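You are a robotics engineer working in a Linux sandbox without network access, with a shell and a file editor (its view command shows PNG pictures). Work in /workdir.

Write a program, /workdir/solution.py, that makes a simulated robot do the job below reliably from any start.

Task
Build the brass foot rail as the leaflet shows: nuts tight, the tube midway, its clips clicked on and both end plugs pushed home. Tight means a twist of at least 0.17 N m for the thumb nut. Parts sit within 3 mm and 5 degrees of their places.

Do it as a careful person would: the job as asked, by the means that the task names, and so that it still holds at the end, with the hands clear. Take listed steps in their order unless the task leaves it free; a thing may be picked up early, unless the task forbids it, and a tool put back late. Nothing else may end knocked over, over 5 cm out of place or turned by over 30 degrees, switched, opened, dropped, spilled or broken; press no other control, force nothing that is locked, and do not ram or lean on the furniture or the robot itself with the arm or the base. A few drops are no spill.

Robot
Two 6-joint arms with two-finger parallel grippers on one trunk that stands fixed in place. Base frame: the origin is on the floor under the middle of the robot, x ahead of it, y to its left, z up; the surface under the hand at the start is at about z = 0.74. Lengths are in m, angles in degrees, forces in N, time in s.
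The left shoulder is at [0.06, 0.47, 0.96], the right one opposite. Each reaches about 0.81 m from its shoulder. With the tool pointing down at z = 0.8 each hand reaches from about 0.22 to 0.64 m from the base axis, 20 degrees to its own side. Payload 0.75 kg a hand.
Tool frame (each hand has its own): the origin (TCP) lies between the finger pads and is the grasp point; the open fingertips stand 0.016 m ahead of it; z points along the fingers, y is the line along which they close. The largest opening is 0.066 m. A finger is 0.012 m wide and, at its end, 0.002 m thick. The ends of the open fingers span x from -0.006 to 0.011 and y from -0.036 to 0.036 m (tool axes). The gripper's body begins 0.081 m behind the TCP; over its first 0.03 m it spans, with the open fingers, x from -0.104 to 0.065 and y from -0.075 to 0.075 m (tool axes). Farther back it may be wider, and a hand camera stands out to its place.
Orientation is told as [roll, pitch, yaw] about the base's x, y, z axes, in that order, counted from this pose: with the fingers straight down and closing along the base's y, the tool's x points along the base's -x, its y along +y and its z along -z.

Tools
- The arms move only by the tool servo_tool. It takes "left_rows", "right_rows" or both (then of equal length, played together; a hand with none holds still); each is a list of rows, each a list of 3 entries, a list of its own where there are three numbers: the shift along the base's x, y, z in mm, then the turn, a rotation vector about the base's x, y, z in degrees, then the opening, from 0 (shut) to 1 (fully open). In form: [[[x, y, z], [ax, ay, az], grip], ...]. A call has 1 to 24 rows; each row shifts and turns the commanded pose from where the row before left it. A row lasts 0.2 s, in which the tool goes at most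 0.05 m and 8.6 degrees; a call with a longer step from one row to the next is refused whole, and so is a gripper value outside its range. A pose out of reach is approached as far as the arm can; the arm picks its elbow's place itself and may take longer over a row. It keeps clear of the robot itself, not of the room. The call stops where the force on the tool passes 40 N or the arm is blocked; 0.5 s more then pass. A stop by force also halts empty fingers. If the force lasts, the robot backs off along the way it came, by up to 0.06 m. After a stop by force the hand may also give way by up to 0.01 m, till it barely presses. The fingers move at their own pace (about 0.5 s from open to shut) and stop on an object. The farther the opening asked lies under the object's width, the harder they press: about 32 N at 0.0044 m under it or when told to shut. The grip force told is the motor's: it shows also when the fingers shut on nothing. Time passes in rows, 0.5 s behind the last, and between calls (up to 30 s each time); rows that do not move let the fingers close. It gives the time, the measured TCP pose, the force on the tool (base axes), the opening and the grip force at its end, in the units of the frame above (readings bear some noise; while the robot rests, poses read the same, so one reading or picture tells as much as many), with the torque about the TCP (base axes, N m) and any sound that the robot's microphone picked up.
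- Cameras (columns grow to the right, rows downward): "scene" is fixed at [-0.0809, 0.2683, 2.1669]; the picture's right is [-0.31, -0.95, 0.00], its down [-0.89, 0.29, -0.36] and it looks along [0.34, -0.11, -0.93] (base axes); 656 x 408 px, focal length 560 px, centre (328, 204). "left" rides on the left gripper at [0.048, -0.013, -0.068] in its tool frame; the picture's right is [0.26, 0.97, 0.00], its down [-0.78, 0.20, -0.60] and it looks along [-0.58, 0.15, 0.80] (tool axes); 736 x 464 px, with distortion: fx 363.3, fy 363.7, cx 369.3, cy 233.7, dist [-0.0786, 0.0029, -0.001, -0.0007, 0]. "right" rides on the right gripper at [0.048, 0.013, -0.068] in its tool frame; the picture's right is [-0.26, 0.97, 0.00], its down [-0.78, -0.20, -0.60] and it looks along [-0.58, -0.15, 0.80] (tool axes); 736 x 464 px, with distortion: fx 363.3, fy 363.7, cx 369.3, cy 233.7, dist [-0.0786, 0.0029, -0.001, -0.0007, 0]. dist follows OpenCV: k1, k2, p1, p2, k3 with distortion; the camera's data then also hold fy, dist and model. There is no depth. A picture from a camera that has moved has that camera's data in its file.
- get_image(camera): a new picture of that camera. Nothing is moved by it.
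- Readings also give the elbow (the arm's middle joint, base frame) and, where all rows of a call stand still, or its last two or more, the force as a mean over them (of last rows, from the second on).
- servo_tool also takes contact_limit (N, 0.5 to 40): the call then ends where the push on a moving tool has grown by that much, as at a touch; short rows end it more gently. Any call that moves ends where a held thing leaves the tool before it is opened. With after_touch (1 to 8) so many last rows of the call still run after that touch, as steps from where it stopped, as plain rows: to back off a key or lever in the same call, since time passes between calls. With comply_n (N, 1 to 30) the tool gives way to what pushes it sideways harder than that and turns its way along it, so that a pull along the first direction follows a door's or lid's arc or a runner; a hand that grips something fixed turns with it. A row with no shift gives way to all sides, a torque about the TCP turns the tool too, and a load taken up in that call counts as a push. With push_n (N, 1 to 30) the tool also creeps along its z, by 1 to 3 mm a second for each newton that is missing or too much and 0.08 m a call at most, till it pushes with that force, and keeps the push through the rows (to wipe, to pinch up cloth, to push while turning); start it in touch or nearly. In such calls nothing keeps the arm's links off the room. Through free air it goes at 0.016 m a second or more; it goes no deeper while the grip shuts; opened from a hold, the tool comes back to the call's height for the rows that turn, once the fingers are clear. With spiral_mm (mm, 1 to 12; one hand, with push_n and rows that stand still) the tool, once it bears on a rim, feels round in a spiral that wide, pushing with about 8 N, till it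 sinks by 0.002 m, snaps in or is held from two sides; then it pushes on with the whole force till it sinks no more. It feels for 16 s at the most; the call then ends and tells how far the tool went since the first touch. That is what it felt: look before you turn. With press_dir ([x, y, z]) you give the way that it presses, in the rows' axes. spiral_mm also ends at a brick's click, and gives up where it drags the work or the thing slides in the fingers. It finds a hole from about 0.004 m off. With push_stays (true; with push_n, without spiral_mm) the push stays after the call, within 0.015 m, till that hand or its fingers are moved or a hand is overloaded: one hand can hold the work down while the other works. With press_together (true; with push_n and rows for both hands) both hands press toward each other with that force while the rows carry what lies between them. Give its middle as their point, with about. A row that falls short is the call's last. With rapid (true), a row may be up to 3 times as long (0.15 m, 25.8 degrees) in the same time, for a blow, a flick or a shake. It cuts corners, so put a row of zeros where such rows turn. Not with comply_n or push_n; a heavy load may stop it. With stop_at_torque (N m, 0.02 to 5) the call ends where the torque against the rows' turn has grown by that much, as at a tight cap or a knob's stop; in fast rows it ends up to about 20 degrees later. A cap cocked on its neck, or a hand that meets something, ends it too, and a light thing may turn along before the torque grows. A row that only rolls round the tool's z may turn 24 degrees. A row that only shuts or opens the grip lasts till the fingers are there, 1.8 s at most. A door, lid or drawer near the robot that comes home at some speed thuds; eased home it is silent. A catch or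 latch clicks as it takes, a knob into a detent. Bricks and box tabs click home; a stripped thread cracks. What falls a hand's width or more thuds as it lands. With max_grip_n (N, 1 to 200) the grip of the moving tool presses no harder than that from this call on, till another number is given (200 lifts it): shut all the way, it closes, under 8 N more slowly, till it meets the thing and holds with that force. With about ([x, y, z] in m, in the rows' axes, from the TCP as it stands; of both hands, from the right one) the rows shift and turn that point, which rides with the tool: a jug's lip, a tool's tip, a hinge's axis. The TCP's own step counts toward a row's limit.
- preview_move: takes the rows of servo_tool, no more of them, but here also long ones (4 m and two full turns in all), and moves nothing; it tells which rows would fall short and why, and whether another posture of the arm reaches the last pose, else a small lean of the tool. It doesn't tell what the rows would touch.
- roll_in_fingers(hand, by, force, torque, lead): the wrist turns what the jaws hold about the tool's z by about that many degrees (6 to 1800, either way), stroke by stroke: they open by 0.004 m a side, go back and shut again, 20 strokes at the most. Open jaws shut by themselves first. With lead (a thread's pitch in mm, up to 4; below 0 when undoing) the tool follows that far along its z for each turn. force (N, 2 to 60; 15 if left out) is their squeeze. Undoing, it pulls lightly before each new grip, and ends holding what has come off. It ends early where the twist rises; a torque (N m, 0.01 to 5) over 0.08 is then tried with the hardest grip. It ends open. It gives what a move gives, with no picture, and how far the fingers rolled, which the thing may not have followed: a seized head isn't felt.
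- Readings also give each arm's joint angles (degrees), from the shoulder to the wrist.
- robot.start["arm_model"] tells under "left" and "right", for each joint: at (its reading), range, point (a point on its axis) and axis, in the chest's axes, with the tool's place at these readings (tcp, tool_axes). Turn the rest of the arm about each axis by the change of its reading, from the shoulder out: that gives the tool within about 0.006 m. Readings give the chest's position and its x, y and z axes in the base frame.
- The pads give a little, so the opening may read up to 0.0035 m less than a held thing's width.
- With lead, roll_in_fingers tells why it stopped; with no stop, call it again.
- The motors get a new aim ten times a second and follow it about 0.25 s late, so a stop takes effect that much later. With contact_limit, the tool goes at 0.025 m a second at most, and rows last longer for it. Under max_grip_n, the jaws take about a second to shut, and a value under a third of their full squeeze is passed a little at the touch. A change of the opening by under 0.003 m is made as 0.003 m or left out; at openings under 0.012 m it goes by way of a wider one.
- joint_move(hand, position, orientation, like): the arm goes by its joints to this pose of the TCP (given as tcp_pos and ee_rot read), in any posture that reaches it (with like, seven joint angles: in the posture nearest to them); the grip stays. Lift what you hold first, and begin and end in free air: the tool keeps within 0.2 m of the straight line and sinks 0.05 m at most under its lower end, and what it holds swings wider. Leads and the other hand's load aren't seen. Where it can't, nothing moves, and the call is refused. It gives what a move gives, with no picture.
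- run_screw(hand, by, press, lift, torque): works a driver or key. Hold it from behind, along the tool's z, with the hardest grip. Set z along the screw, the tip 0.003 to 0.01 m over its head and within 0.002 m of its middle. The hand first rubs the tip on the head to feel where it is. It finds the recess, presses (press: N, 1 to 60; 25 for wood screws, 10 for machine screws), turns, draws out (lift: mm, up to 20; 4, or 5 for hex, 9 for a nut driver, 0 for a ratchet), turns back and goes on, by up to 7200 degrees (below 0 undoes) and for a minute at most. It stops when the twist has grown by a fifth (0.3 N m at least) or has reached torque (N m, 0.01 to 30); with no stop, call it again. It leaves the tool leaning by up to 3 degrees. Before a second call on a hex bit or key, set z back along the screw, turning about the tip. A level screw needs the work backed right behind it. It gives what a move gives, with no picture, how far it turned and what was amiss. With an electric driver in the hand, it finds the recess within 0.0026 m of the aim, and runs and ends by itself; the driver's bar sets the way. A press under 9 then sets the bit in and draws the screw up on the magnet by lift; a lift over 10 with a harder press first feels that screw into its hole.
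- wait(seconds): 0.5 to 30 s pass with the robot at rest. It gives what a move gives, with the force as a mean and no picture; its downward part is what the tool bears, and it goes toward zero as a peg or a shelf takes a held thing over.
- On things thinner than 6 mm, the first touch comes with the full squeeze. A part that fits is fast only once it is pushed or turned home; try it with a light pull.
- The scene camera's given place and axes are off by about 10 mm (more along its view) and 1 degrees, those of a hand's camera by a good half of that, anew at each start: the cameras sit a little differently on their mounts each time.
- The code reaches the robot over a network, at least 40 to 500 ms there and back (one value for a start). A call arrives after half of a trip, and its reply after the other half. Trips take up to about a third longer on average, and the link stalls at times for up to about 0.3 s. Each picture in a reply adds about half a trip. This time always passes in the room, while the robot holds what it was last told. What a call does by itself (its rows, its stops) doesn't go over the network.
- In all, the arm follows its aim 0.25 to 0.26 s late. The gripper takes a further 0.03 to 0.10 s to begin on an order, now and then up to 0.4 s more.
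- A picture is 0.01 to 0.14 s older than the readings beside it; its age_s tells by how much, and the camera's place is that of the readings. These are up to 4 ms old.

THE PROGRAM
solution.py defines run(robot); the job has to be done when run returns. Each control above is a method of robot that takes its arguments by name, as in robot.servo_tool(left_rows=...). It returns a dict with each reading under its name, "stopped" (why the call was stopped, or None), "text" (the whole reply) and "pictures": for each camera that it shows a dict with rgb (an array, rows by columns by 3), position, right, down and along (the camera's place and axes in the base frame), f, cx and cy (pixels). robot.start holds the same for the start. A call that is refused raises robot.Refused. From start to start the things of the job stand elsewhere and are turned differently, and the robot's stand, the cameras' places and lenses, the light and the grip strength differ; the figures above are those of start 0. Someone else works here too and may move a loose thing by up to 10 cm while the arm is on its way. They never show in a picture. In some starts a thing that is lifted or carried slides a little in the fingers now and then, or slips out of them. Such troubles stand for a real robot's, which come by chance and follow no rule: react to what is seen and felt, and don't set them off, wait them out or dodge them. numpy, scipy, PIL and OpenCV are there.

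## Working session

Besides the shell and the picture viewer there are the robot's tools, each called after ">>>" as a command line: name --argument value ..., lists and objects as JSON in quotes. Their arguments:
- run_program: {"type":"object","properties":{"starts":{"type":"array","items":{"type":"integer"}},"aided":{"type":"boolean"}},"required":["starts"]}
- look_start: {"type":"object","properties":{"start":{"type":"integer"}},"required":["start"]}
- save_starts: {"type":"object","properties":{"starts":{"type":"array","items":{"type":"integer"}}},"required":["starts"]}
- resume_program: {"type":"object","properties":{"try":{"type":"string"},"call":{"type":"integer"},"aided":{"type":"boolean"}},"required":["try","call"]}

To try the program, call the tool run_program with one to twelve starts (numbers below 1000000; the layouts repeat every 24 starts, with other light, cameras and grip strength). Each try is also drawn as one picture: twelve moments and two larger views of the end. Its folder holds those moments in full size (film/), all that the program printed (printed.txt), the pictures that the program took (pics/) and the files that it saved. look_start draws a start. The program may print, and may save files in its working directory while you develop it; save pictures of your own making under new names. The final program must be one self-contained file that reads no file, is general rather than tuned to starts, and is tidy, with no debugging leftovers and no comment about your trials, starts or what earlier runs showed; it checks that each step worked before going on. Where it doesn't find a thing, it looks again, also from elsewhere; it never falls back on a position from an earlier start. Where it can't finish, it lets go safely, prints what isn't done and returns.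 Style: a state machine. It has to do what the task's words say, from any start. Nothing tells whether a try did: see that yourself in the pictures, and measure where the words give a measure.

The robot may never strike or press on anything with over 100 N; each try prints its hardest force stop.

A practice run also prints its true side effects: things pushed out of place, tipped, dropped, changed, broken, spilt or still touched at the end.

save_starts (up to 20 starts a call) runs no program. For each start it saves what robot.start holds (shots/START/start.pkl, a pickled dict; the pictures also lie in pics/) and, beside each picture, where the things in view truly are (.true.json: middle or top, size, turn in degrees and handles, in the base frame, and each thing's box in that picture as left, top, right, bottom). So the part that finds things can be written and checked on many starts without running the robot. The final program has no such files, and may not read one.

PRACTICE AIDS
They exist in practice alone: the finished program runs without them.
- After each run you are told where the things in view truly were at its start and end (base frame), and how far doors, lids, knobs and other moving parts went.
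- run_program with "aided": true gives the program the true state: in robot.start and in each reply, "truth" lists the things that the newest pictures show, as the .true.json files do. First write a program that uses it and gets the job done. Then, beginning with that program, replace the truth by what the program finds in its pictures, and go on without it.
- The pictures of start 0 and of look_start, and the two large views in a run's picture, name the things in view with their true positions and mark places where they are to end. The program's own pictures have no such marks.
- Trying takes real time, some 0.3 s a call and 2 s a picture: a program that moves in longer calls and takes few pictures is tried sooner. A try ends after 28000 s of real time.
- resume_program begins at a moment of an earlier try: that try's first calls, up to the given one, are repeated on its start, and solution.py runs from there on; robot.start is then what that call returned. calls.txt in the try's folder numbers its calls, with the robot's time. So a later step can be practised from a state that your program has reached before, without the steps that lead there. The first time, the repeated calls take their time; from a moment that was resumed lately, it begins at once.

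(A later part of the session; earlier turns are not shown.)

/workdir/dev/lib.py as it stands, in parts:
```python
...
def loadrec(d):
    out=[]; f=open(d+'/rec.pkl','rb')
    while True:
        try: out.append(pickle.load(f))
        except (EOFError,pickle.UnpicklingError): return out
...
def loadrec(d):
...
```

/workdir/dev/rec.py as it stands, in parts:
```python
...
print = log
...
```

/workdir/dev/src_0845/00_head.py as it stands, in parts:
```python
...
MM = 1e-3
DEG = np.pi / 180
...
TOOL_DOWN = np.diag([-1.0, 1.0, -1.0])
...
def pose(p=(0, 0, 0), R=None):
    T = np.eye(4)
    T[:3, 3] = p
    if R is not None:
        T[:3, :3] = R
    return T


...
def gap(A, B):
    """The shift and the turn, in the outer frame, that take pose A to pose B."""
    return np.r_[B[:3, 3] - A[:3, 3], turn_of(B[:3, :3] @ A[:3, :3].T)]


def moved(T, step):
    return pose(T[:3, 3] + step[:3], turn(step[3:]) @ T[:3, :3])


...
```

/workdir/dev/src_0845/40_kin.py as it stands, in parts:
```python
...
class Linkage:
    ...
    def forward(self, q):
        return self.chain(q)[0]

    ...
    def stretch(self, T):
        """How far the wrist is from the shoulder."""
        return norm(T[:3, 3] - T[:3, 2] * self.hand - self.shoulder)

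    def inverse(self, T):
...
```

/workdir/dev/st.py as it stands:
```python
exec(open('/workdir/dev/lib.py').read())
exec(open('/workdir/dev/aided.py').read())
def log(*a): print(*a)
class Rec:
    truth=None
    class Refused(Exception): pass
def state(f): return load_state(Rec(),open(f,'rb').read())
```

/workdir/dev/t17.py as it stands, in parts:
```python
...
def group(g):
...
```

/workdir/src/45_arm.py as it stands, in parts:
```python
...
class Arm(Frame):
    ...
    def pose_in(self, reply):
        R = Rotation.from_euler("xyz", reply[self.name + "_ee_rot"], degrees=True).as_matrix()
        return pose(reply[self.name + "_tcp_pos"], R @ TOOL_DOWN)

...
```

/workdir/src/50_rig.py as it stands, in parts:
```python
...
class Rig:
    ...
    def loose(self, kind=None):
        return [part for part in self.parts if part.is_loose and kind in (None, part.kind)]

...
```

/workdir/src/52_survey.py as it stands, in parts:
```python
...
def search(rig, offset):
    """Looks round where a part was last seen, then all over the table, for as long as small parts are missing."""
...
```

```bash
cd /workdir; export OMP_NUM_THREADS=1; cat > /tmp/t2.py <<'EOF'
exec(open('/workdir/dev/st.py').read())
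d='/workdir/runs/034_start4'; R=[e for e in loadrec(d) if e[0]!='note']
job,st=state(d+'/state_555.pkl'); rig=job.rig; arm=rig.left
T=arm.linkage.forward(arm.command)
np.set_printoptions(suppress=True,precision=1,linewidth=200)
for i in range(556,612):
    n,a,r=R[i]
    if n=='joint_move' and a['hand']=='left':
        T=pose(a['position'],Rotation.from_euler('xyz',a['orientation'],degrees=True).as_matrix()@TOOL_DOWN)
    if n=='servo_tool' and 'left_rows' in a:
        for s,w,g in a['left_rows']: T=moved(T,np.r_[np.array(s)*MM,np.array(w)*DEG])
    if n=='get_image': continue
    M=arm.pose_in(r); q=arm.linkage.inverse(M)
    print(i,n[:5],len(a.get('left_rows',[])),'cmd str %.1f'%(arm.linkage.stretch(T)*1e3),'meas %.1f'%(arm.linkage.stretch(M)*1e3),'gap',gap(T,M)/U,'q',q/DEG,'dq',(q-arm.linkage.inverse(T))/DEG,'F',np.array(r['left_wrist_force']))
print(R[569][2]['text']); print(R[568][2]['text'])
EOF
python3 /tmp/t2.py
```

```text
556 servo 5 cmd str 597.5 meas 596.6 gap [ -2.    6.  -15.1   1.3   1.6   0. ] q [-46.   73.3  20.1  23.5  82.  -87.9] dq [ 0.3  0.8  1.  -0.3  0.   0.4] F [-2.7  4.7 -0.3]
558 servo 4 cmd str 598.0 meas 597.6 gap [ -5.7   0.6 -11.4   1.    1.3  -0.1] q [-44.8  76.2  18.9  23.7  79.9 -88. ] dq [-0.3  0.8  0.4 -0.2  0.4  0. ] F [-12.4  10.9   1.1]
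559 servo 5 cmd str 596.9 meas 596.2 gap [-5.1 -0.4 -7.8  0.5  0.9  0. ] q [-44.3  76.6  20.5  23.7  77.8 -88.4] dq [-0.3  0.3  0.8 -0.2  0.  -0.3] F [ 1.8 -0.9  2.9]
560 servo 3 cmd str 597.3 meas 595.8 gap [ -2.6   6.6 -11.8   0.9   1.3   0.6] q [-44.3  76.5  20.9  23.7  77.6 -88.5] dq [ 0.3  0.2  1.6 -0.2 -0.2 -0.3] F [-9.7  9.3  1.3]
561 servo 5 cmd str 545.6 meas 545.8 gap [ -7.2   1.8 -24.5   1.9   1.9   0.1] q [-41.6  61.1  51.5  19.1  47.3 -50.5] dq [-0.4  2.3 -0.1  0.2  0.7 -0.4] F [  9.6 -10.7  -4.1]
562 servo 7 cmd str 596.7 meas 594.9 gap [ -3.9   4.8 -13.4   1.    1.4  -0.1] q [-44.5  76.2  21.8  23.7  76.9 -88.3] dq [ 0.2  0.3  1.9 -0.3 -0.6  0.1] F [-13.   13.1   2.2]
563 servo 3 cmd str 596.6 meas 595.0 gap [ -6.    1.2 -12.4   0.9   1.3  -0.5] q [-44.2  76.1  21.8  23.7  76.9 -88.2] dq [-0.2  0.2  1.7 -0.3 -0.5  0.1] F [-6.1  5.8  1.2]
564 servo 3 cmd str 597.3 meas 596.5 gap [ -1.6   5.8 -14.4   0.9   1.2   0.4] q [-44.4  77.1  20.2  23.8  77.5 -88.5] dq [ 0.3  0.9  0.9 -0.2 -0.3 -0.2] F [ 6.8 -5.5 -0.6]
565 servo 3 cmd str 596.6 meas 596.2 gap [ -4.7   8.  -29.1   2.    2.5   0.4] q [-44.4  76.8  20.5  23.7  78.  -88.2] dq [ 0.3  2.4  0.5 -0.3  0.3  0.1] F [-2.3  2.1 -3. ]
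566 servo 5 cmd str 546.1 meas 545.7 gap [ -8.6   3.1 -26.7   2.1   2.4   0.1] q [-41.6  61.1  51.5  19.   47.4 -50.5] dq [-0.4  2.3  0.2  0.   0.8 -0.3] F [10.2 -9.7  0.8]
567 servo 7 cmd str 597.0 meas 595.7 gap [ -3.6   5.1 -13.3   1.2   1.4  -0.2] q [-44.5  76.5  21.   23.9  77.3 -88. ] dq [ 0.2  0.4  1.5 -0.2 -0.2  0.3] F [-14.1  12.7   2.1]
568 servo 3 cmd str 597.0 meas 595.5 gap [ -6.4   1.5 -17.4   1.2   1.4  -0.5] q [-44.3  76.7  21.2  23.9  76.9 -88.3] dq [-0.3  0.7  1.7 -0.1 -0.6  0. ] F [ 11.9 -13.7  -0.1]
569 servo 3 cmd str 597.7 meas 596.5 gap [ -4.3   7.3 -28.6   1.8   2.3   0.2] q [-44.4  76.1  20.1  23.8  77.5 -88.4] dq [ 0.3  1.9  1.3 -0.3 -0.3 -0.1] F [ 17.8 -16.   -3.6]
570 servo 6 cmd str 599.9 meas 598.2 gap [ -2.5   4.6 -28.3   1.7   1.9   0.2] q [-46.6  71.9  18.3  23.7  82.5 -88.5] dq [ 0.2  1.5  2.2 -0.1 -1.  -0.5] F [ 16.  -16.4  -0.7]
571 joint 0 cmd str 598.7 meas 598.6 gap [ -2.9   2.4 -14.1   1.1   1.4   0.4] q [-46.5  71.7  17.7  23.7  83.  -88.6] dq [ 0.   1.2  0.1 -0.3  0.6 -0.1] F [-13.3  13.7  -0.7]
572 joint 0 cmd str 598.7 meas 598.8 gap [ -2.8   2.3 -14.1   1.1   1.4   0.4] q [-46.5  71.8  17.5  23.7  83.1 -88.6] dq [ 0.   1.3 -0.1 -0.3  0.6 -0.1] F [-12.8  13.9  -1.3]
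573 servo 10 cmd str 521.1 meas 520.6 gap [ -1.7   0.2 -19.6   1.4   1.7   0.2] q [-42.9  40.1  61.5   3.8  66.  -26. ] dq [-0.1  2.   0.2 -0.1  0.  -0.2] F [ 9.3 -9.7 -0.9]
575 servo 10 cmd str 538.6 meas 536.3 gap [ -4.3   1.1 -11.8   0.8   1.5   0.1] q [-27.5  44.   55.5  -8.6  71.8  52.5] dq [-0.1  0.7  0.9  0.1  0.  -0.2] F [-9.2  4.5 -1.3]
577 servo 17 cmd str 598.0 meas 596.5 gap [ -3.5   3.8 -12.6   1.2   1.3  -0.3] q [-46.3  73.   20.2  23.7  81.9 -87.8] dq [ 0.1  0.3  1.7 -0.2 -0.4  0.3] F [-13.4  15.9   0.4]
579 servo 4 cmd str 598.1 meas 596.6 gap [ -5.5   2.4 -12.4   0.9   1.4   0. ] q [-44.7  75.7  20.1  23.7  79.2 -88.2] dq [-0.1  0.2  1.7 -0.3 -0.3 -0.2] F [-14.5  14.6   0.3]
580 servo 3 cmd str 598.5 meas 597.9 gap [ -1.2   5.3 -16.2   0.9   1.3   0.3] q [-44.9  76.7  18.6  23.7  79.1 -88.1] dq [ 0.3  1.1  0.8 -0.2 -0.3 -0.1] F [ 7.5 -6.5  0. ]
581 servo 3 cmd str 597.6 meas 597.2 gap [ -3.5   7.2 -28.5   1.9   2.3   0.4] q [-44.9  75.8  19.4  23.8  79.6 -88. ] dq [ 0.3  2.4  0.4 -0.2  0.2  0. ] F [ 7.8 -8.1 -3.2]
582 servo 3 cmd str 597.4 meas 596.3 gap [ -6.9   2.4 -26.9   1.8   2.1  -0.4] q [-44.8  75.3  20.4  23.8  79.  -87.9] dq [-0.2  1.8  1.2 -0.2 -0.4  0.1] F [ 14.4 -14.   -3.6]
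583 servo 3 cmd str 597.9 meas 596.6 gap [ -1.8   6.6 -12.7   1.    1.2   0.5] q [-44.9  75.7  20.1  23.9  79.1 -88.3] dq [ 0.3  0.4  1.5 -0.1 -0.3 -0.3] F [-13.9  14.1   0.7]
584 servo 5 cmd str 597.3 meas 596.1 gap [ -5.4   0.4 -12.7   0.9   1.   -0.4] q [-44.4  76.9  20.6  24.   77.4 -88.2] dq [-0.3  0.5  1.4 -0.  -0.5 -0.1] F [ 6.  -6.9  1.1]
585 servo 3 cmd str 597.7 meas 596.3 gap [ -5.4   1.1 -13.6   0.9   1.1  -0.3] q [-44.3  76.9  20.3  24.   77.3 -88.3] dq [-0.2  0.5  1.5 -0.1 -0.6 -0.2] F [ 7.8 -6.8  0.1]
586 servo 5 cmd str 547.1 meas 546.1 gap [ -7.5   3.6 -27.    2.1   1.9   0.1] q [-41.5  61.3  51.3  19.4  47.1 -50.6] dq [-0.3  2.2  0.5  0.5  0.3 -0.5] F [ 10.3 -10.1  -3.6]
587 servo 7 cmd str 597.5 meas 594.6 gap [ -4.6   5.5 -13.8   1.    1.3  -0.1] q [-44.6  76.   22.1  23.9  76.7 -88.5] dq [ 0.1 -0.3  3.1 -0.1 -1.2 -0.3] F [-13.6  14.7   1.7]
588 servo 3 cmd str 597.5 meas 595.6 gap [ -6.8   0.9 -12.    0.9   1.1  -0.2] q [-44.4  76.3  21.1  24.   77.3 -88.7] dq [-0.4  0.1  2.1  0.  -0.6 -0.5] F [-15.   13.7   1.4]
589 servo 3 cmd str 597.8 meas 597.1 gap [ -5.4  -0.8 -11.6   0.9   0.9  -0.5] q [-44.4  77.2  19.5  23.9  77.7 -88.1] dq [-0.4  0.6  0.9 -0.  -0.3  0.1] F [ 6.2 -5.1  0.8]
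590 servo 3 cmd str 597.0 meas 595.6 gap [ -8.3   2.5 -28.8   1.9   2.1  -0.4] q [-44.4  76.5  21.1  23.9  77.4 -88.3] dq [-0.4  1.9  1.5 -0.  -0.6 -0.2] F [ 5.7 -5.3 -4.2]
591 servo 5 cmd str 547.4 meas 546.4 gap [ -8.9   3.2 -25.8   2.2   2.2  -0. ] q [-41.6  61.3  51.2  19.   47.6 -50.4] dq [-0.4  2.1  0.4  0.2  0.7 -0.3] F [  8.6 -10.6   0. ]
592 servo 7 cmd str 597.6 meas 596.1 gap [ -5.1   4.8 -15.1   1.3   1.7  -0.2] q [-44.6  76.9  20.6  23.6  77.7 -87.9] dq [ 0.1  0.5  1.7 -0.3 -0.2  0.3] F [-13.9  13.8   1.8]
593 servo 3 cmd str 597.6 meas 597.7 gap [ -6.5   1.5 -23.4   1.6   1.9  -0. ] q [-44.3  76.9  18.8  23.7  78.4 -88.2] dq [-0.3  2.2 -0.1 -0.2  0.4 -0.1] F [  9.8 -10.3  -2. ]
594 servo 3 cmd str 597.2 meas 596.2 gap [ -3.5   6.9 -26.8   1.7   2.    0.1] q [-44.4  76.5  20.5  23.7  77.2 -88.2] dq [ 0.3  1.9  1.1 -0.2 -0.5 -0. ] F [ 16.8 -16.   -4.3]
595 servo 3 cmd str 597.2 meas 595.4 gap [ -2.2   4.  -10.    0.5   0.7   0.3] q [-44.5  76.4  21.3  23.9  76.9 -88.7] dq [ 0.1 -0.   1.9  0.  -0.8 -0.5] F [ 4.1 -3.6  2.7]
596 servo 5 cmd str 548.1 meas 546.1 gap [-11.2   4.3 -26.8   2.2   2.6   0.4] q [-41.6  61.2  51.3  18.9  47.7 -50.7] dq [-0.5  1.9  0.9  0.1  0.9 -0.7] F [ 5.5 -7.   0.7]
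597 servo 7 cmd str 597.9 meas 596.5 gap [ -4.6   6.2 -15.8   1.5   1.8  -0.2] q [-44.4  77.1  20.2  23.7  77.8 -87.7] dq [ 0.2  0.6  1.6 -0.3 -0.   0.4] F [-14.8  13.9   1.3]
598 servo 3 cmd str 597.5 meas 596.1 gap [ -7.9   1.6 -28.2   1.6   2.1  -0.7] q [-44.3  76.6  20.6  23.6  77.1 -88. ] dq [-0.3  1.8  1.6 -0.3 -0.8  0.1] F [ 17.1 -16.9  -3.3]
599 servo 5 cmd str 548.3 meas 546.9 gap [ -9.4   3.5 -25.8   2.2   2.1   0.4] q [-41.6  61.4  51.   19.5  47.8 -51.1] dq [-0.5  2.   0.6  0.6  0.7 -1. ] F [ 7.5 -8.7  0.4]
600 servo 7 cmd str 598.0 meas 595.9 gap [ -5.5   5.4 -14.9   1.5   1.6  -0.4] q [-44.6  76.8  20.8  23.9  77.6 -87.9] dq [ 0.   0.2  2.4 -0.1 -0.5  0.3] F [-14.1  14.2   1. ]
601 servo 3 cmd str 598.0 meas 596.3 gap [ -6.4   1.6 -14.9   1.    1.4  -0.3] q [-44.2  77.   20.4  23.8  77.5 -88.3] dq [-0.2  0.4  1.9 -0.2 -0.6 -0.2] F [-0.8  0.2  0.5]
602 servo 3 cmd str 597.5 meas 596.2 gap [ -3.9   7.3 -26.6   1.7   2.1   0.2] q [-44.3  76.4  20.5  23.7  77.6 -88.2] dq [ 0.3  1.7  1.4 -0.3 -0.5 -0.1] F [ 14.4 -13.1  -1.8]
603 servo 3 cmd str 597.5 meas 595.7 gap [ -2.8   6.2 -10.1   0.8   1.2   0.4] q [-44.4  76.5  21.   23.8  77.7 -88.4] dq [ 0.3 -0.1  1.9 -0.2 -0.4 -0.2] F [-11.4  11.9   2.8]
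604 servo 5 cmd str 548.4 meas 546.8 gap [-10.6   4.1 -26.3   2.2   2.6   0.1] q [-41.6  61.3  51.   18.8  47.9 -50.2] dq [-0.4  1.9  0.7 -0.1  0.9 -0.2] F [ 4.8 -8.4  0.9]
605 servo 7 cmd str 598.0 meas 595.1 gap [ -5.2   5.7 -14.    1.    1.3   0.2] q [-44.6  76.3  21.6  24.   77.  -88.7] dq [ 0.1 -0.3  3.2 -0.1 -1.  -0.5] F [-12.7  13.8   1.4]
606 servo 3 cmd str 598.0 meas 595.4 gap [ -7.4   2.6 -13.3   1.    1.3  -0. ] q [-44.3  76.4  21.4  23.9  77.2 -88.7] dq [-0.3 -0.3  2.9 -0.1 -0.8 -0.6] F [-14.9  13.3   1.1]
607 servo 3 cmd str 598.5 meas 596.6 gap [ -3.5   5.4 -12.3   0.8   1.2   0.4] q [-44.5  76.9  20.1  23.8  77.5 -88.6] dq [ 0.2 -0.   2.2 -0.2 -0.6 -0.5] F [-14.6  14.9   1.7]
608 servo 3 cmd str 597.9 meas 596.5 gap [ -8.9   3.4 -28.5   1.9   2.4  -0.2] q [-44.3  76.9  20.1  23.8  77.9 -88.3] dq [-0.3  1.8  1.6 -0.2 -0.3 -0.2] F [-2.9  1.2 -3.7]
609 servo 5 cmd str 549.0 meas 547.0 gap [-10.1   4.7 -26.7   2.2   2.5   0. ] q [-41.5  61.5  50.9  19.   47.7 -50.2] dq [-0.4  1.9  0.9  0.1  0.7 -0.3] F [ 7.1 -8.4 -0.3]
610 servo 7 cmd str 598.3 meas 595.9 gap [ -4.7   6.1 -14.5   1.3   1.6  -0.3] q [-44.5  76.7  20.8  23.8  77.4 -87.8] dq [ 0.2 -0.   2.7 -0.2 -0.7  0.3] F [-13.5  13.3   2.3]
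611 servo 3 cmd str 598.3 meas 597.1 gap [ -5.3  -1.  -10.7   0.6   0.8  -0.3] q [-44.4  77.1  19.5  23.9  77.5 -88.4] dq [-0.4  0.3  1.3 -0.1 -0.6 -0.3] F [ 0.3 -0.8  2.5]
clock: 1030.8
left_tcp_pos: [0.557, 0.0931, 0.8186]
left_ee_rot: [-5.0, -23.8, 41.1]
left_wrist_force: [17.8, -16.0, -3.6]
left_wrist_torque: [0.04, 0.11, -0.08]
left_gripper_width: 0.0271
left_grasp_force: 0.0
left_joint angles: [44.4, 64.9, 0.0, 31.3, -23.8, 77.5, 88.3]
left_elbow: [0.272, 0.262, 1.0328]
right_tcp_pos: [0.259, -0.4377, 1.0386]
right_ee_rot: [1.4, -0.2, -20.3]
right_wrist_force: [-0.3, -0.1, -0.1]
right_wrist_torque: [0.0, 0.0, -0.01]
right_gripper_width: 0.029
right_grasp_force: 0.1
right_joint angles: [8.1, -30.5, 0.0, 122.5, 1.1, 87.2, 28.3]
right_elbow: [-0.04, -0.4841, 1.2489]
left joints allow a turn about the tool's z of: [260.0, -80.0]
chest position: [-0.0, 0.0001, 0.96]
chest axes: [[1.0, 0.0, 0.0], [0.0, 1.0, 0.0], [0.0, 0.0, 1.0]]
clock: 1029.5
left_tcp_pos: [0.5551, 0.097, 0.806]
left_ee_rot: [-3.6, -23.8, 40.3]
left_wrist_force: [11.9, -13.7, -0.1]
left_wrist_torque: [0.05, 0.1, -0.03]
left_gripper_width: 0.0271
left_grasp_force: 0.0
left_joint angles: [44.3, 65.7, 0.0, 32.1, -23.8, 77.1, 88.1]
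left_elbow: [0.2729, 0.262, 1.029]
right_tcp_pos: [0.259, -0.4377, 1.0386]
right_ee_rot: [1.4, -0.2, -20.3]
right_wrist_force: [0.5, 0.8, -0.6]
right_wrist_torque: [0.01, -0.02, 0.01]
right_gripper_width: 0.029
right_grasp_force: 0.2
right_joint angles: [8.1, -30.5, 0.0, 122.5, 1.1, 87.2, 28.3]
right_elbow: [-0.04, -0.4841, 1.2489]
left joints allow a turn about the tool's z of: [260.0, -80.0]
chest position: [-0.0001, 0.0001, 0.96]
chest axes: [[1.0, 0.0, 0.0001], [0.0, 1.0, 0.0], [-0.0001, 0.0, 1.0]]
```

```bash
cd /workdir; export OMP_NUM_THREADS=1; cat > dev/ts.py <<'EOF'
# ts.py RUN: statistics of each tighten state
exec(open('/workdir/dev/st.py').read())
import re
for d in sorted(glob.glob(f'/workdir/runs/{sys.argv[1]}_start*')):
    R=[e for e in loadrec(d) if e[0]!='note']; txt=open(d+'/log.txt').read()
    secs=re.split(r'(?m)^== ',txt)[1:]
    for s,nx in zip(secs,secs[1:]):
        if not s.startswith('tighten'): continue
        h=s.split('\n')[0].split(); c0=int(h[3]); c1=int(re.search(r'call (\d+)',nx).group(1)); m=re.search(r'(?m)^stroke (\w+) (\S+) (\S+) (\S+) (\S+)',s)
        if not m: continue
        side=m.group(1); el=[R[i][2][side+'_joint angles'][3]-11.2 for i in range(c0+4,c1-1) if side+'_joint angles' in R[i][2]]
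        fr=np.array([[float(x) for x in a.split()] for a in re.findall(r'from \[([^\]]*)\]',s)] or [[0,0,0]])
        print(d.split('start')[1].rjust(2),h[1],side[0],m.group(2).rjust(3),'span',int(m.group(4))-int(m.group(3)),'cost',m.group(5),'elbow p10 %.0f'%np.percentile(el or [0],10),'calls',c1-c0,'t %.0f'%(R[c1][2]['clock']-R[c0][2]['clock']),'strokes',len(fr),'rms',np.sqrt((fr**2).mean(0)).round(1),'adrift',s.count('ADRIFT'),'TROUBLE'*('tighten:' in s))
EOF
python3 dev/ts.py 034
```

```text
Traceback (most recent call last):
  File "/workdir/dev/ts.py", line 13, in <module>
    print(d.split('start')[1].rjust(2),h[1],side[0],m.group(2).rjust(3),'span',int(m.group(4))-int(m.group(3)),'cost',m.group(5),'elbow p10 %.0f'%np.percentile(el or [0],10),'calls',c1-c0,'t %.0f'%(R[c1][2]['clock']-R[c0][2]['clock']),'strokes',len(fr),'rms',np.sqrt((fr**2).mean(0)).round(1),'adrift',s.count('ADRIFT'),'TROUBLE'*('tighten:' in s))
                                                                                                                                                                                                                        ~~~~~~~~^^^^^^^^^
KeyError: 'clock'
```

```bash
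cd /workdir; export OMP_NUM_THREADS=1; sed -i "s/'t %.0f'%(R\[c1\]\[2\]\['clock'\]-R\[c0\]\[2\]\['clock'\])/'t',int(re.search(r'clock (\\\\d+)',nx+' clock 0').group(1))-int(h[5])/" dev/ts.py; python3 dev/ts.py 034
```

```text
10 nut4 r -18 span 96 cost 1.9 elbow p10 28 calls 96 t 189 strokes 24 rms [0.7 0.7 0.8] adrift 3 
10 nut5 r  42 span 24 cost 7.8 elbow p10 28 calls 349 t 556 strokes 103 rms [0.7 0.6 0.7] adrift 0 
10 nut6 l  48 span 18 cost 14.3 elbow p10 28 calls 134 t 208 strokes 33 rms [0.7 0.6 0.8] adrift 4 TROUBLE
10 nut6 l  48 span 18 cost 14.3 elbow p10 28 calls 474 t 724 strokes 112 rms [0.5 0.6 1.1] adrift 10 
10 nut7 l -30 span 81 cost 2.6 elbow p10 30 calls 116 t 221 strokes 29 rms [0.6 0.5 0.6] adrift 0 
12 nut4 r -12 span 165 cost 1.1 elbow p10 62 calls 66 t 179 strokes 17 rms [0.6 0.4 0.6] adrift 0 
12 nut5 r   6 span 165 cost 1.0 elbow p10 52 calls 73 t 202 strokes 18 rms [0.4 0.7 0.9] adrift 0 
12 nut6 r -18 span 93 cost 2.0 elbow p10 28 calls 129 t 266 strokes 29 rms [0.9 0.7 1.2] adrift 14 
12 nut7 l -18 span 105 cost 1.7 elbow p10 30 calls 80 t 191 strokes 25 rms [0.6 0.6 0.6] adrift 1 
14 nut4 r -12 span 141 cost 1.3 elbow p10 30 calls 83 t 194 strokes 18 rms [1.  0.7 1. ] adrift 7 
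14 nut5 l -36 span 87 cost 2.8 elbow p10 29 calls 130 t 272 strokes 31 rms [0.6 0.6 0.9] adrift 2 
14 nut6 l   6 span 165 cost 1.0 elbow p10 32 calls 70 t 185 strokes 16 rms [0.6 0.5 0.7] adrift 2 
14 nut7 l -12 span 165 cost 1.2 elbow p10 55 calls 64 t 180 strokes 17 rms [0.7 0.6 0.7] adrift 0 
15 nut4 r -18 span 102 cost 1.9 elbow p10 27 calls 89 t 197 strokes 22 rms [0.7 0.6 1.1] adrift 0 
15 nut5 l -42 span 75 cost 3.5 elbow p10 24 calls 63 t 125 strokes 13 rms [1.  1.1 2.5] adrift 8 TROUBLE
15 nut5 l -42 span 75 cost 3.6 elbow p10 24 calls 55 t 107 strokes 11 rms [0.7 0.9 1.7] adrift 3 TROUBLE
15 nut5 l -42 span 75 cost 3.6 elbow p10 24 calls 55 t 105 strokes 10 rms [1.  1.2 2.1] adrift 0 
15 nut6 l   0 span 84 cost 2.3 elbow p10 22 calls 66 t 168 strokes 20 rms [0.7 0.6 1.2] adrift 1 TROUBLE
15 nut6 l   0 span 84 cost 2.3 elbow p10 22 calls 48 t 95 strokes 8 rms [1.1 0.5 0.8] adrift 3 
15 nut7 l -12 span 165 cost 1.1 elbow p10 35 calls 67 t 168 strokes 15 rms [0.7 0.5 0.7] adrift 0 
16 nut4 r -12 span 138 cost 1.3 elbow p10 30 calls 75 t 181 strokes 17 rms [0.7 0.6 0.9] adrift 3 
16 nut5 l -30 span 84 cost 2.6 elbow p10 25 calls 96 t 196 strokes 21 rms [1.2 1.2 1.4] adrift 14 TROUBLE
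16 nut5 l -36 span 90 cost 2.6 elbow p10 31 calls 42 t 78 strokes 7 rms [0.6 0.4 0.8] adrift 2 
16 nut6 l   6 span 165 cost 1.0 elbow p10 36 calls 58 t 157 strokes 15 rms [0.6 0.6 0.7] adrift 0 
16 nut7 l -18 span 165 cost 1.2 elbow p10 49 calls 87 t 194 strokes 16 rms [0.6 0.6 1.1] adrift 0 
17 nut4 r -12 span 138 cost 1.3 elbow p10 29 calls 74 t 197 strokes 17 rms [0.6 0.6 0.8] adrift 2 
17 nut5 l -36 span 87 cost 2.7 elbow p10 31 calls 27 t 68 strokes 7 rms [0.4 0.7 0.7] adrift 1 TROUBLE
17 nut5 l -36 span 87 cost 2.7 elbow p10 31 calls 148 t 347 strokes 32 rms [0.6 0.7 0.8] adrift 4 
17 nut6 l   6 span 165 cost 1.0 elbow p10 35 calls 64 t 197 strokes 17 rms [0.6 0.5 1. ] adrift 1 
18 nut4 r -12 span 162 cost 1.1 elbow p10 63 calls 61 t 156 strokes 15 rms [0.7 0.6 1. ] adrift 1 
18 nut5 r   6 span 165 cost 1.0 elbow p10 52 calls 54 t 145 strokes 15 rms [0.7 0.6 0.7] adrift 0 
18 nut6 r -18 span 99 cost 1.9 elbow p10 25 calls 101 t 200 strokes 24 rms [0.6 0.8 1. ] adrift 11 
18 nut7 l -18 span 105 cost 1.8 elbow p10 29 calls 78 t 171 strokes 23 rms [0.6 0.5 0.7] adrift 0 
19 nut4 r -18 span 96 cost 2.0 elbow p10 27 calls 111 t 225 strokes 25 rms [0.9 0.6 1.5] adrift 8 
19 nut5 r  42 span 24 cost 7.8 elbow p10 27 calls 519 t 849 strokes 125 rms [0.7 0.7 1. ] adrift 0 
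19 nut6 l -54 span 18 cost 14.6 elbow p10 30 calls 598 t 962 strokes 150 rms [0.7 0.7 1.3] adrift 34 
19 nut7 l -24 span 75 cost 2.6 elbow p10 28 calls 158 t -2675 strokes 34 rms [0.7 0.7 1.4] adrift 2 
 3 nut4 r -12 span 129 cost 1.4 elbow p10 29 calls 84 t 186 strokes 19 rms [0.7 0.8 1. ] adrift 3 
 3 nut5 l -30 span 90 cost 2.4 elbow p10 28 calls 104 t 217 strokes 27 rms [0.8 0.8 0.9] adrift 3 
 3 nut6 l   6 span 165 cost 1.0 elbow p10 40 calls 55 t 151 strokes 15 rms [0.7 0.6 0.6] adrift 0 
 3 nut7 l -18 span 165 cost 1.2 elbow p10 52 calls 69 t 162 strokes 15 rms [0.4 0.6 0.6] adrift 0 
 4 nut4 r -12 span 117 cost 1.5 elbow p10 29 calls 79 t 176 strokes 20 rms [0.7 0.5 1.3] adrift 3 
 4 nut5 l -48 span 48 cost 5.1 elbow p10 27 calls 228 t 417 strokes 55 rms [0.6 0.7 1.3] adrift 58 
 4 nut6 l -24 span 42 cost 4.4 elbow p10 21 calls 14 t 23 strokes 2 rms [1.4 0.7 0.5] adrift 1 TROUBLE
 4 nut6 l -24 span 42 cost 4.4 elbow p10 20 calls 109 t 180 strokes 25 rms [1.  0.8 1.7] adrift 38 TROUBLE
 4 nut6 l -24 span 42 cost 4.4 elbow p10 20 calls 50 t 84 strokes 12 rms [0.8 0.8 0.9] adrift 6 TROUBLE
 4 nut7 l -12 span 144 cost 1.2 elbow p10 34 calls 65 t 152 strokes 17 rms [0.7 0.5 0.7] adrift 0 
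 6 nut4 r -12 span 120 cost 1.5 elbow p10 29 calls 105 t 224 strokes 21 rms [1.2 0.7 1.5] adrift 1 
 6 nut5 l -54 span 45 cost 5.8 elbow p10 29 calls 227 t 472 strokes 62 rms [0.5 0.8 1.1] adrift 6 
 6 nut6 l  30 span 36 cost 5.2 elbow p10 22 calls 194 t 376 strokes 63 rms [0.6 0.5 1.1] adrift 10 
 6 nut7 l -12 span 129 cost 1.4 elbow p10 30 calls 77 t 190 strokes 20 rms [0.8 0.6 0.9] adrift 0 
 8 nut4 r -12 span 144 cost 1.3 elbow p10 30 calls 89 t 227 strokes 19 rms [1.  0.6 1.4] adrift 2 
 8 nut5 l -30 span 84 cost 2.6 elbow p10 27 calls 140 t 296 strokes 30 rms [0.6 1.1 1.7] adrift 11 
 8 nut6 l   6 span 165 cost 1.0 elbow p10 38 calls 59 t 165 strokes 16 rms [0.6 0.6 0.6] adrift 1 
 8 nut7 l -18 span 165 cost 1.2 elbow p10 50 calls 71 t 183 strokes 16 rms [0.6 0.6 0.8] adrift 0 
```

```bash
cd /workdir; awk '/^== fetch nut6/{f=1} f' runs/034_start17/log.txt | grep -v "stroke\|trial" | cut -c1-200 | head -60; export OMP_NUM_THREADS=1; cat > /tmp/t3.py <<'EOF'
exec(open('/workdir/dev/st.py').read())
d='/workdir/runs/034_start17'; R=[e for e in loadrec(d) if e[0]!='note']
job,st=state(d+'/state_575.pkl'); rig=job.rig
np.set_printoptions(suppress=True,precision=3,linewidth=200)
for p in rig.loose('nut'): print(p.T,p.merit)
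print(rig.board.T)
for i in range(480,500):
    if 'truth' in R[i][2]: print(i,R[i][0],[t for t in R[i][2]['truth'] if t['name']=='thumb nut' and t['centre'][1]>.2])
EOF
python3 /tmp/t3.py
```

```text
== fetch nut6 call 474 clock 1050 cpu 55 n 164
leg nut [0.52 0.48 0.74] left 0 22 0.0 None
  approach nut left 0.69 [-0.26  0.11  0.02  0.   -0.01 -0.  ]
  at [-0.64 -0.02 -0.39  0.33 -0.13 -0.31]
  width 0.0211 [-1.45 -0.02 -0.68  0.35  0.17 -0.31]
  hold nut 0.77 [-0.42  0.25  0.66  0.03 -0.99 -0.01] width 0.0211
== insert nut6 call 483 clock 1068 cpu 57 n 164
  STOP stopped in row 9 (left hand): the held thing left the tool; the commanded pose is now the measured one
insert: the nut slipped out of the fingers
== recover nut6 call 484 clock 1072 cpu 57 n 164
== find_parts nut6 call 484 clock 1072 cpu 57 n 164
search ['nut']
  new nut 0.93 0.61 [561.7  336.39 750.91] [0. 1. 0.]
== clear nut6 call 488 clock 1077 cpu 57 n 164
== fetch nut6 call 488 clock 1077 cpu 58 n 164
leg nut [0.39 0.24 0.74] left 12 22 0.3 None
  approach nut left 0.76 [-0.75 -0.43  0.03  0.   -0.    0.  ]
  at [-0.73  0.63 -0.63  0.14  0.22 -0.04]
  width 0.0201 [-0.32 -0.38 -0.42  0.17  0.03 -0.03]
  hold nut 0.73 [-0.49 -0.03  1.29 -0.17 -0.27  0.01] width 0.0201
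== insert nut6 call 500 clock 1100 cpu 60 n 164
  hold nut 0.69 [-0.68  0.08  2.91 -0.33  0.13 -0.21] width 0.0201
  hold nut 0.67 [-0.08  0.02  0.14  0.09 -0.11 -0.02] width 0.0201
  settled [ 0.34  0.07 17.63  0.06  0.17  0.09]
  entered [-0.15  0.15  8.97 -0.09 -0.08 -0.06]
  hold nut 0.65 [-0.04  0.03  0.07 -0.17  0.14 -0.07] width 0.0201
  miss [0.56 0.62 8.44] 0.3345739227318867 want 7.600000000000001
  check nut [('board', 0.71), ('nut', 0.73), ('block', 0.69), ('bracket', 0.76)] [ 0.86 -0.09  9.11] 0.3011652432246448
== tighten nut6 call 511 clock 1120 cpu 61 n 164
  check nut [('board', 0.75), ('nut', 0.77), ('block', 0.64), ('bracket', 0.69)] [0.03 0.35 8.04] 0.47731755545228355
  height 8.0 turns 0.0 [([0.51, 0.155, 0.798], -121.0, 0, [0.792, 0.804])]
  straddle [-0.48  0.66  0.56  0.14  0.04  0.16]
  ADRIFT left [ 0.04 -0.29  1.11 -0.04 -0.44  0.  ]
  check nut [('board', 0.77), ('nut', 0.75), ('block', 0.66), ('bracket', 0.66)] [0.01 0.26 3.93] 0.40900680202600886
  height 3.9 turns 3.66 [([0.51, 0.155, 0.794], 2.0, 0, [0.788, 0.8])]
  straddle [ 0.25 -0.19 -0.96  0.06  0.04  0.26]
  STOP stopped in row 7 (left hand): the torque grew by the amount asked; the commanded pose is now the measured one
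  check nut [('board', 0.76), ('nut', 0.78), ('block', 0.66), ('bracket', 0.67)] [-0.06  0.36  2.16] 0.4354005855666395
  height 2.2 turns 6.13 [([0.51, 0.155, 0.792], -135.0, 0, [0.786, 0.798])]
  straddle [ 0.19  0.79  0.7  -0.06 -0.26  0.19]
  STOP stopped in row 11 (left hand): the torque grew by the amount asked; the commanded pose is now the measured one
== fetch nut7 call 575 clock 1317 cpu 63 n 164
fetch: no nut can be picked up
== recover nut7 call 575 clock 1317 cpu 64 n 164
== find_parts nut7 call 575 clock 1317 cpu 64 n 164
== clear nut7 call 575 clock 1317 cpu 64 n 164
== fetch nut7 call 575 clock 1317 cpu 64 n 164
fetch: no nut can be picked up
== recover nut7 call 575 clock 1317 cpu 65 n 164
== find_parts nut7 call 575 clock 1317 cpu 65 n 164
== clear nut7 call 575 clock 1317 cpu 65 n 164
== fetch nut7 call 575 clock 1317 cpu 65 n 164
fetch: no nut can be picked up
== recover nut7 call 575 clock 1317 cpu 66 n 164
== find_parts nut7 call 575 clock 1317 cpu 66 n 164
== clear nut7 call 575 clock 1317 cpu 66 n 164
== fetch nut7 call 575 clock 1317 cpu 66 n 164
fetch: no nut can be picked up
== recover nut7 call 575 clock 1317 cpu 67 n 164
== find_parts nut7 call 575 clock 1317 cpu 67 n 164
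[[ 0.999 -0.02   0.036  0.562]
 [ 0.036  0.008 -0.999  0.336]
 [ 0.02   1.     0.009  0.75 ]
 [ 0.     0.     0.     1.   ]] 0.21138358
[[ 0.002 -1.    -0.     0.52 ]
 [ 1.     0.002  0.001  0.068]
 [-0.001 -0.     1.     0.74 ]
 [ 0.     0.     0.     1.   ]]
480 servo_tool [{'name': 'thumb nut', 'centre': [0.379, 0.239, 0.746], 'size': [0.022, 0.021, 0.012], 'yaw': 12.0, 'tilt': 0, 'foot_top_z': [0.74, 0.752]}, {'name': 'thumb nut', 'centre': [0.509, 0.479, 0.746], 'size': [0.022, 0.021, 0.012], 'yaw': -55.0, 'tilt': 0, 'foot_top_z': [0.74, 0.752]}]
481 servo_tool [{'name': 'thumb nut', 'centre': [0.379, 0.239, 0.746], 'size': [0.022, 0.021, 0.012], 'yaw': 12.0, 'tilt': 0, 'foot_top_z': [0.74, 0.752]}, {'name': 'thumb nut', 'centre': [0.509, 0.479, 0.746], 'size': [0.022, 0.021, 0.012], 'yaw': -55.0, 'tilt': 0, 'foot_top_z': [0.74, 0.752]}]
482 servo_tool [{'name': 'thumb nut', 'centre': [0.379, 0.239, 0.746], 'size': [0.022, 0.021, 0.012], 'yaw': 12.0, 'tilt': 0, 'foot_top_z': [0.74, 0.752]}, {'name': 'thumb nut', 'centre': [0.508, 0.479, 0.793], 'size': [0.022, 0.021, 0.012], 'yaw': -55.0, 'tilt': 0, 'foot_top_z': [0.787, 0.799]}]
483 get_image [{'name': 'thumb nut', 'centre': [0.379, 0.239, 0.746], 'size': [0.022, 0.021, 0.012], 'yaw': 12.0, 'tilt': 0, 'foot_top_z': [0.74, 0.752]}, {'name': 'thumb nut', 'centre': [0.509, 0.479, 0.793], 'size': [0.022, 0.021, 0.012], 'yaw': -55.0, 'tilt': 0, 'foot_top_z': [0.787, 0.799]}]
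484 servo_tool [{'name': 'thumb nut', 'centre': [0.379, 0.239, 0.746], 'size': [0.022, 0.021, 0.012], 'yaw': 12.0, 'tilt': 0, 'foot_top_z': [0.74, 0.752]}, {'name': 'thumb nut', 'centre': [0.551, 0.332, 0.75], 'size': [0.022, 0.021, 0.012], 'yaw': 2.0, 'tilt': 90, 'foot_top_z': [0.736, 0.765]}]
485 joint_move [{'name': 'thumb nut', 'centre': [0.379, 0.239, 0.746], 'size': [0.022, 0.021, 0.012], 'yaw': 12.0, 'tilt': 0, 'foot_top_z': [0.74, 0.752]}, {'name': 'thumb nut', 'centre': [0.551, 0.332, 0.75], 'size': [0.022, 0.021, 0.012], 'yaw': 2.0, 'tilt': 90, 'foot_top_z': [0.736, 0.765]}]
486 joint_move [{'name': 'thumb nut', 'centre': [0.379, 0.239, 0.746], 'size': [0.022, 0.021, 0.012], 'yaw': 12.0, 'tilt': 0, 'foot_top_z': [0.74, 0.752]}, {'name': 'thumb nut', 'centre': [0.551, 0.332, 0.75], 'size': [0.022, 0.021, 0.012], 'yaw': 2.0, 'tilt': 90, 'foot_top_z': [0.736, 0.765]}]
487 servo_tool [{'name': 'thumb nut', 'centre': [0.379, 0.239, 0.746], 'size': [0.022, 0.021, 0.012], 'yaw': 12.0, 'tilt': 0, 'foot_top_z': [0.74, 0.752]}, {'name': 'thumb nut', 'centre': [0.551, 0.332, 0.75], 'size': [0.022, 0.021, 0.012], 'yaw': 2.0, 'tilt': 90, 'foot_top_z': [0.736, 0.765]}]
488 get_image [{'name': 'thumb nut', 'centre': [0.379, 0.239, 0.746], 'size': [0.022, 0.021, 0.012], 'yaw': 12.0, 'tilt': 0, 'foot_top_z': [0.74, 0.752]}, {'name': 'thumb nut', 'centre': [0.551, 0.332, 0.75], 'size': [0.022, 0.021, 0.012], 'yaw': 2.0, 'tilt': 90, 'foot_top_z': [0.736, 0.765]}]
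489 servo_tool [{'name': 'thumb nut', 'centre': [0.379, 0.239, 0.746], 'size': [0.022, 0.021, 0.012], 'yaw': 12.0, 'tilt': 0, 'foot_top_z': [0.74, 0.752]}, {'name': 'thumb nut', 'centre': [0.551, 0.332, 0.75], 'size': [0.022, 0.021, 0.012], 'yaw': 2.0, 'tilt': 90, 'foot_top_z': [0.736, 0.765]}]
490 get_image [{'name': 'thumb nut', 'centre': [0.379, 0.239, 0.746], 'size': [0.022, 0.021, 0.012], 'yaw': 12.0, 'tilt': 0, 'foot_top_z': [0.74, 0.752]}, {'name': 'thumb nut', 'centre': [0.551, 0.332, 0.75], 'size': [0.022, 0.021, 0.012], 'yaw': 2.0, 'tilt': 90, 'foot_top_z': [0.736, 0.765]}]
491 servo_tool [{'name': 'thumb nut', 'centre': [0.379, 0.239, 0.746], 'size': [0.022, 0.021, 0.012], 'yaw': 12.0, 'tilt': 0, 'foot_top_z': [0.74, 0.752]}, {'name': 'thumb nut', 'centre': [0.551, 0.332, 0.75], 'size': [0.022, 0.021, 0.012], 'yaw': 2.0, 'tilt': 90, 'foot_top_z': [0.736, 0.765]}]
492 servo_tool [{'name': 'thumb nut', 'centre': [0.379, 0.239, 0.746], 'size': [0.022, 0.021, 0.012], 'yaw': 12.0, 'tilt': 0, 'foot_top_z': [0.74, 0.752]}, {'name': 'thumb nut', 'centre': [0.551, 0.332, 0.75], 'size': [0.022, 0.021, 0.012], 'yaw': 2.0, 'tilt': 90, 'foot_top_z': [0.736, 0.765]}]
493 servo_tool [{'name': 'thumb nut', 'centre': [0.379, 0.239, 0.746], 'size': [0.022, 0.021, 0.012], 'yaw': 12.0, 'tilt': 0, 'foot_top_z': [0.74, 0.752]}, {'name': 'thumb nut', 'centre': [0.551, 0.332, 0.75], 'size': [0.022, 0.021, 0.012], 'yaw': 2.0, 'tilt': 90, 'foot_top_z': [0.736, 0.765]}]
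494 servo_tool [{'name': 'thumb nut', 'centre': [0.379, 0.239, 0.746], 'size': [0.022, 0.021, 0.012], 'yaw': 12.0, 'tilt': 0, 'foot_top_z': [0.74, 0.752]}, {'name': 'thumb nut', 'centre': [0.551, 0.332, 0.75], 'size': [0.022, 0.021, 0.012], 'yaw': 2.0, 'tilt': 90, 'foot_top_z': [0.736, 0.765]}]
495 servo_tool [{'name': 'thumb nut', 'centre': [0.379, 0.239, 0.746], 'size': [0.022, 0.021, 0.012], 'yaw': 12.0, 'tilt': 0, 'foot_top_z': [0.74, 0.752]}, {'name': 'thumb nut', 'centre': [0.551, 0.332, 0.75], 'size': [0.022, 0.021, 0.012], 'yaw': 2.0, 'tilt': 90, 'foot_top_z': [0.736, 0.765]}]
496 servo_tool [{'name': 'thumb nut', 'centre': [0.379, 0.239, 0.746], 'size': [0.022, 0.021, 0.012], 'yaw': 12.0, 'tilt': 0, 'foot_top_z': [0.74, 0.752]}, {'name': 'thumb nut', 'centre': [0.551, 0.332, 0.75], 'size': [0.022, 0.021, 0.012], 'yaw': 2.0, 'tilt': 90, 'foot_top_z': [0.736, 0.765]}]
497 servo_tool [{'name': 'thumb nut', 'centre': [0.379, 0.239, 0.746], 'size': [0.022, 0.021, 0.012], 'yaw': 12.0, 'tilt': 0, 'foot_top_z': [0.74, 0.752]}, {'name': 'thumb nut', 'centre': [0.551, 0.332, 0.75], 'size': [0.022, 0.021, 0.012], 'yaw': 2.0, 'tilt': 90, 'foot_top_z': [0.736, 0.765]}]
498 servo_tool [{'name': 'thumb nut', 'centre': [0.38, 0.239, 0.746], 'size': [0.022, 0.021, 0.012], 'yaw': 13.0, 'tilt': 0, 'foot_top_z': [0.74, 0.752]}, {'name': 'thumb nut', 'centre': [0.551, 0.332, 0.75], 'size': [0.022, 0.021, 0.012], 'yaw': 2.0, 'tilt': 90, 'foot_top_z': [0.736, 0.765]}]
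499 servo_tool [{'name': 'thumb nut', 'centre': [0.379, 0.238, 0.789], 'size': [0.022, 0.021, 0.012], 'yaw': 14.0, 'tilt': 1, 'foot_top_z': [0.783, 0.795]}, {'name': 'thumb nut', 'centre': [0.551, 0.332, 0.75], 'size': [0.022, 0.021, 0.012], 'yaw': 2.0, 'tilt': 90, 'foot_top_z': [0.736, 0.765]}]
```

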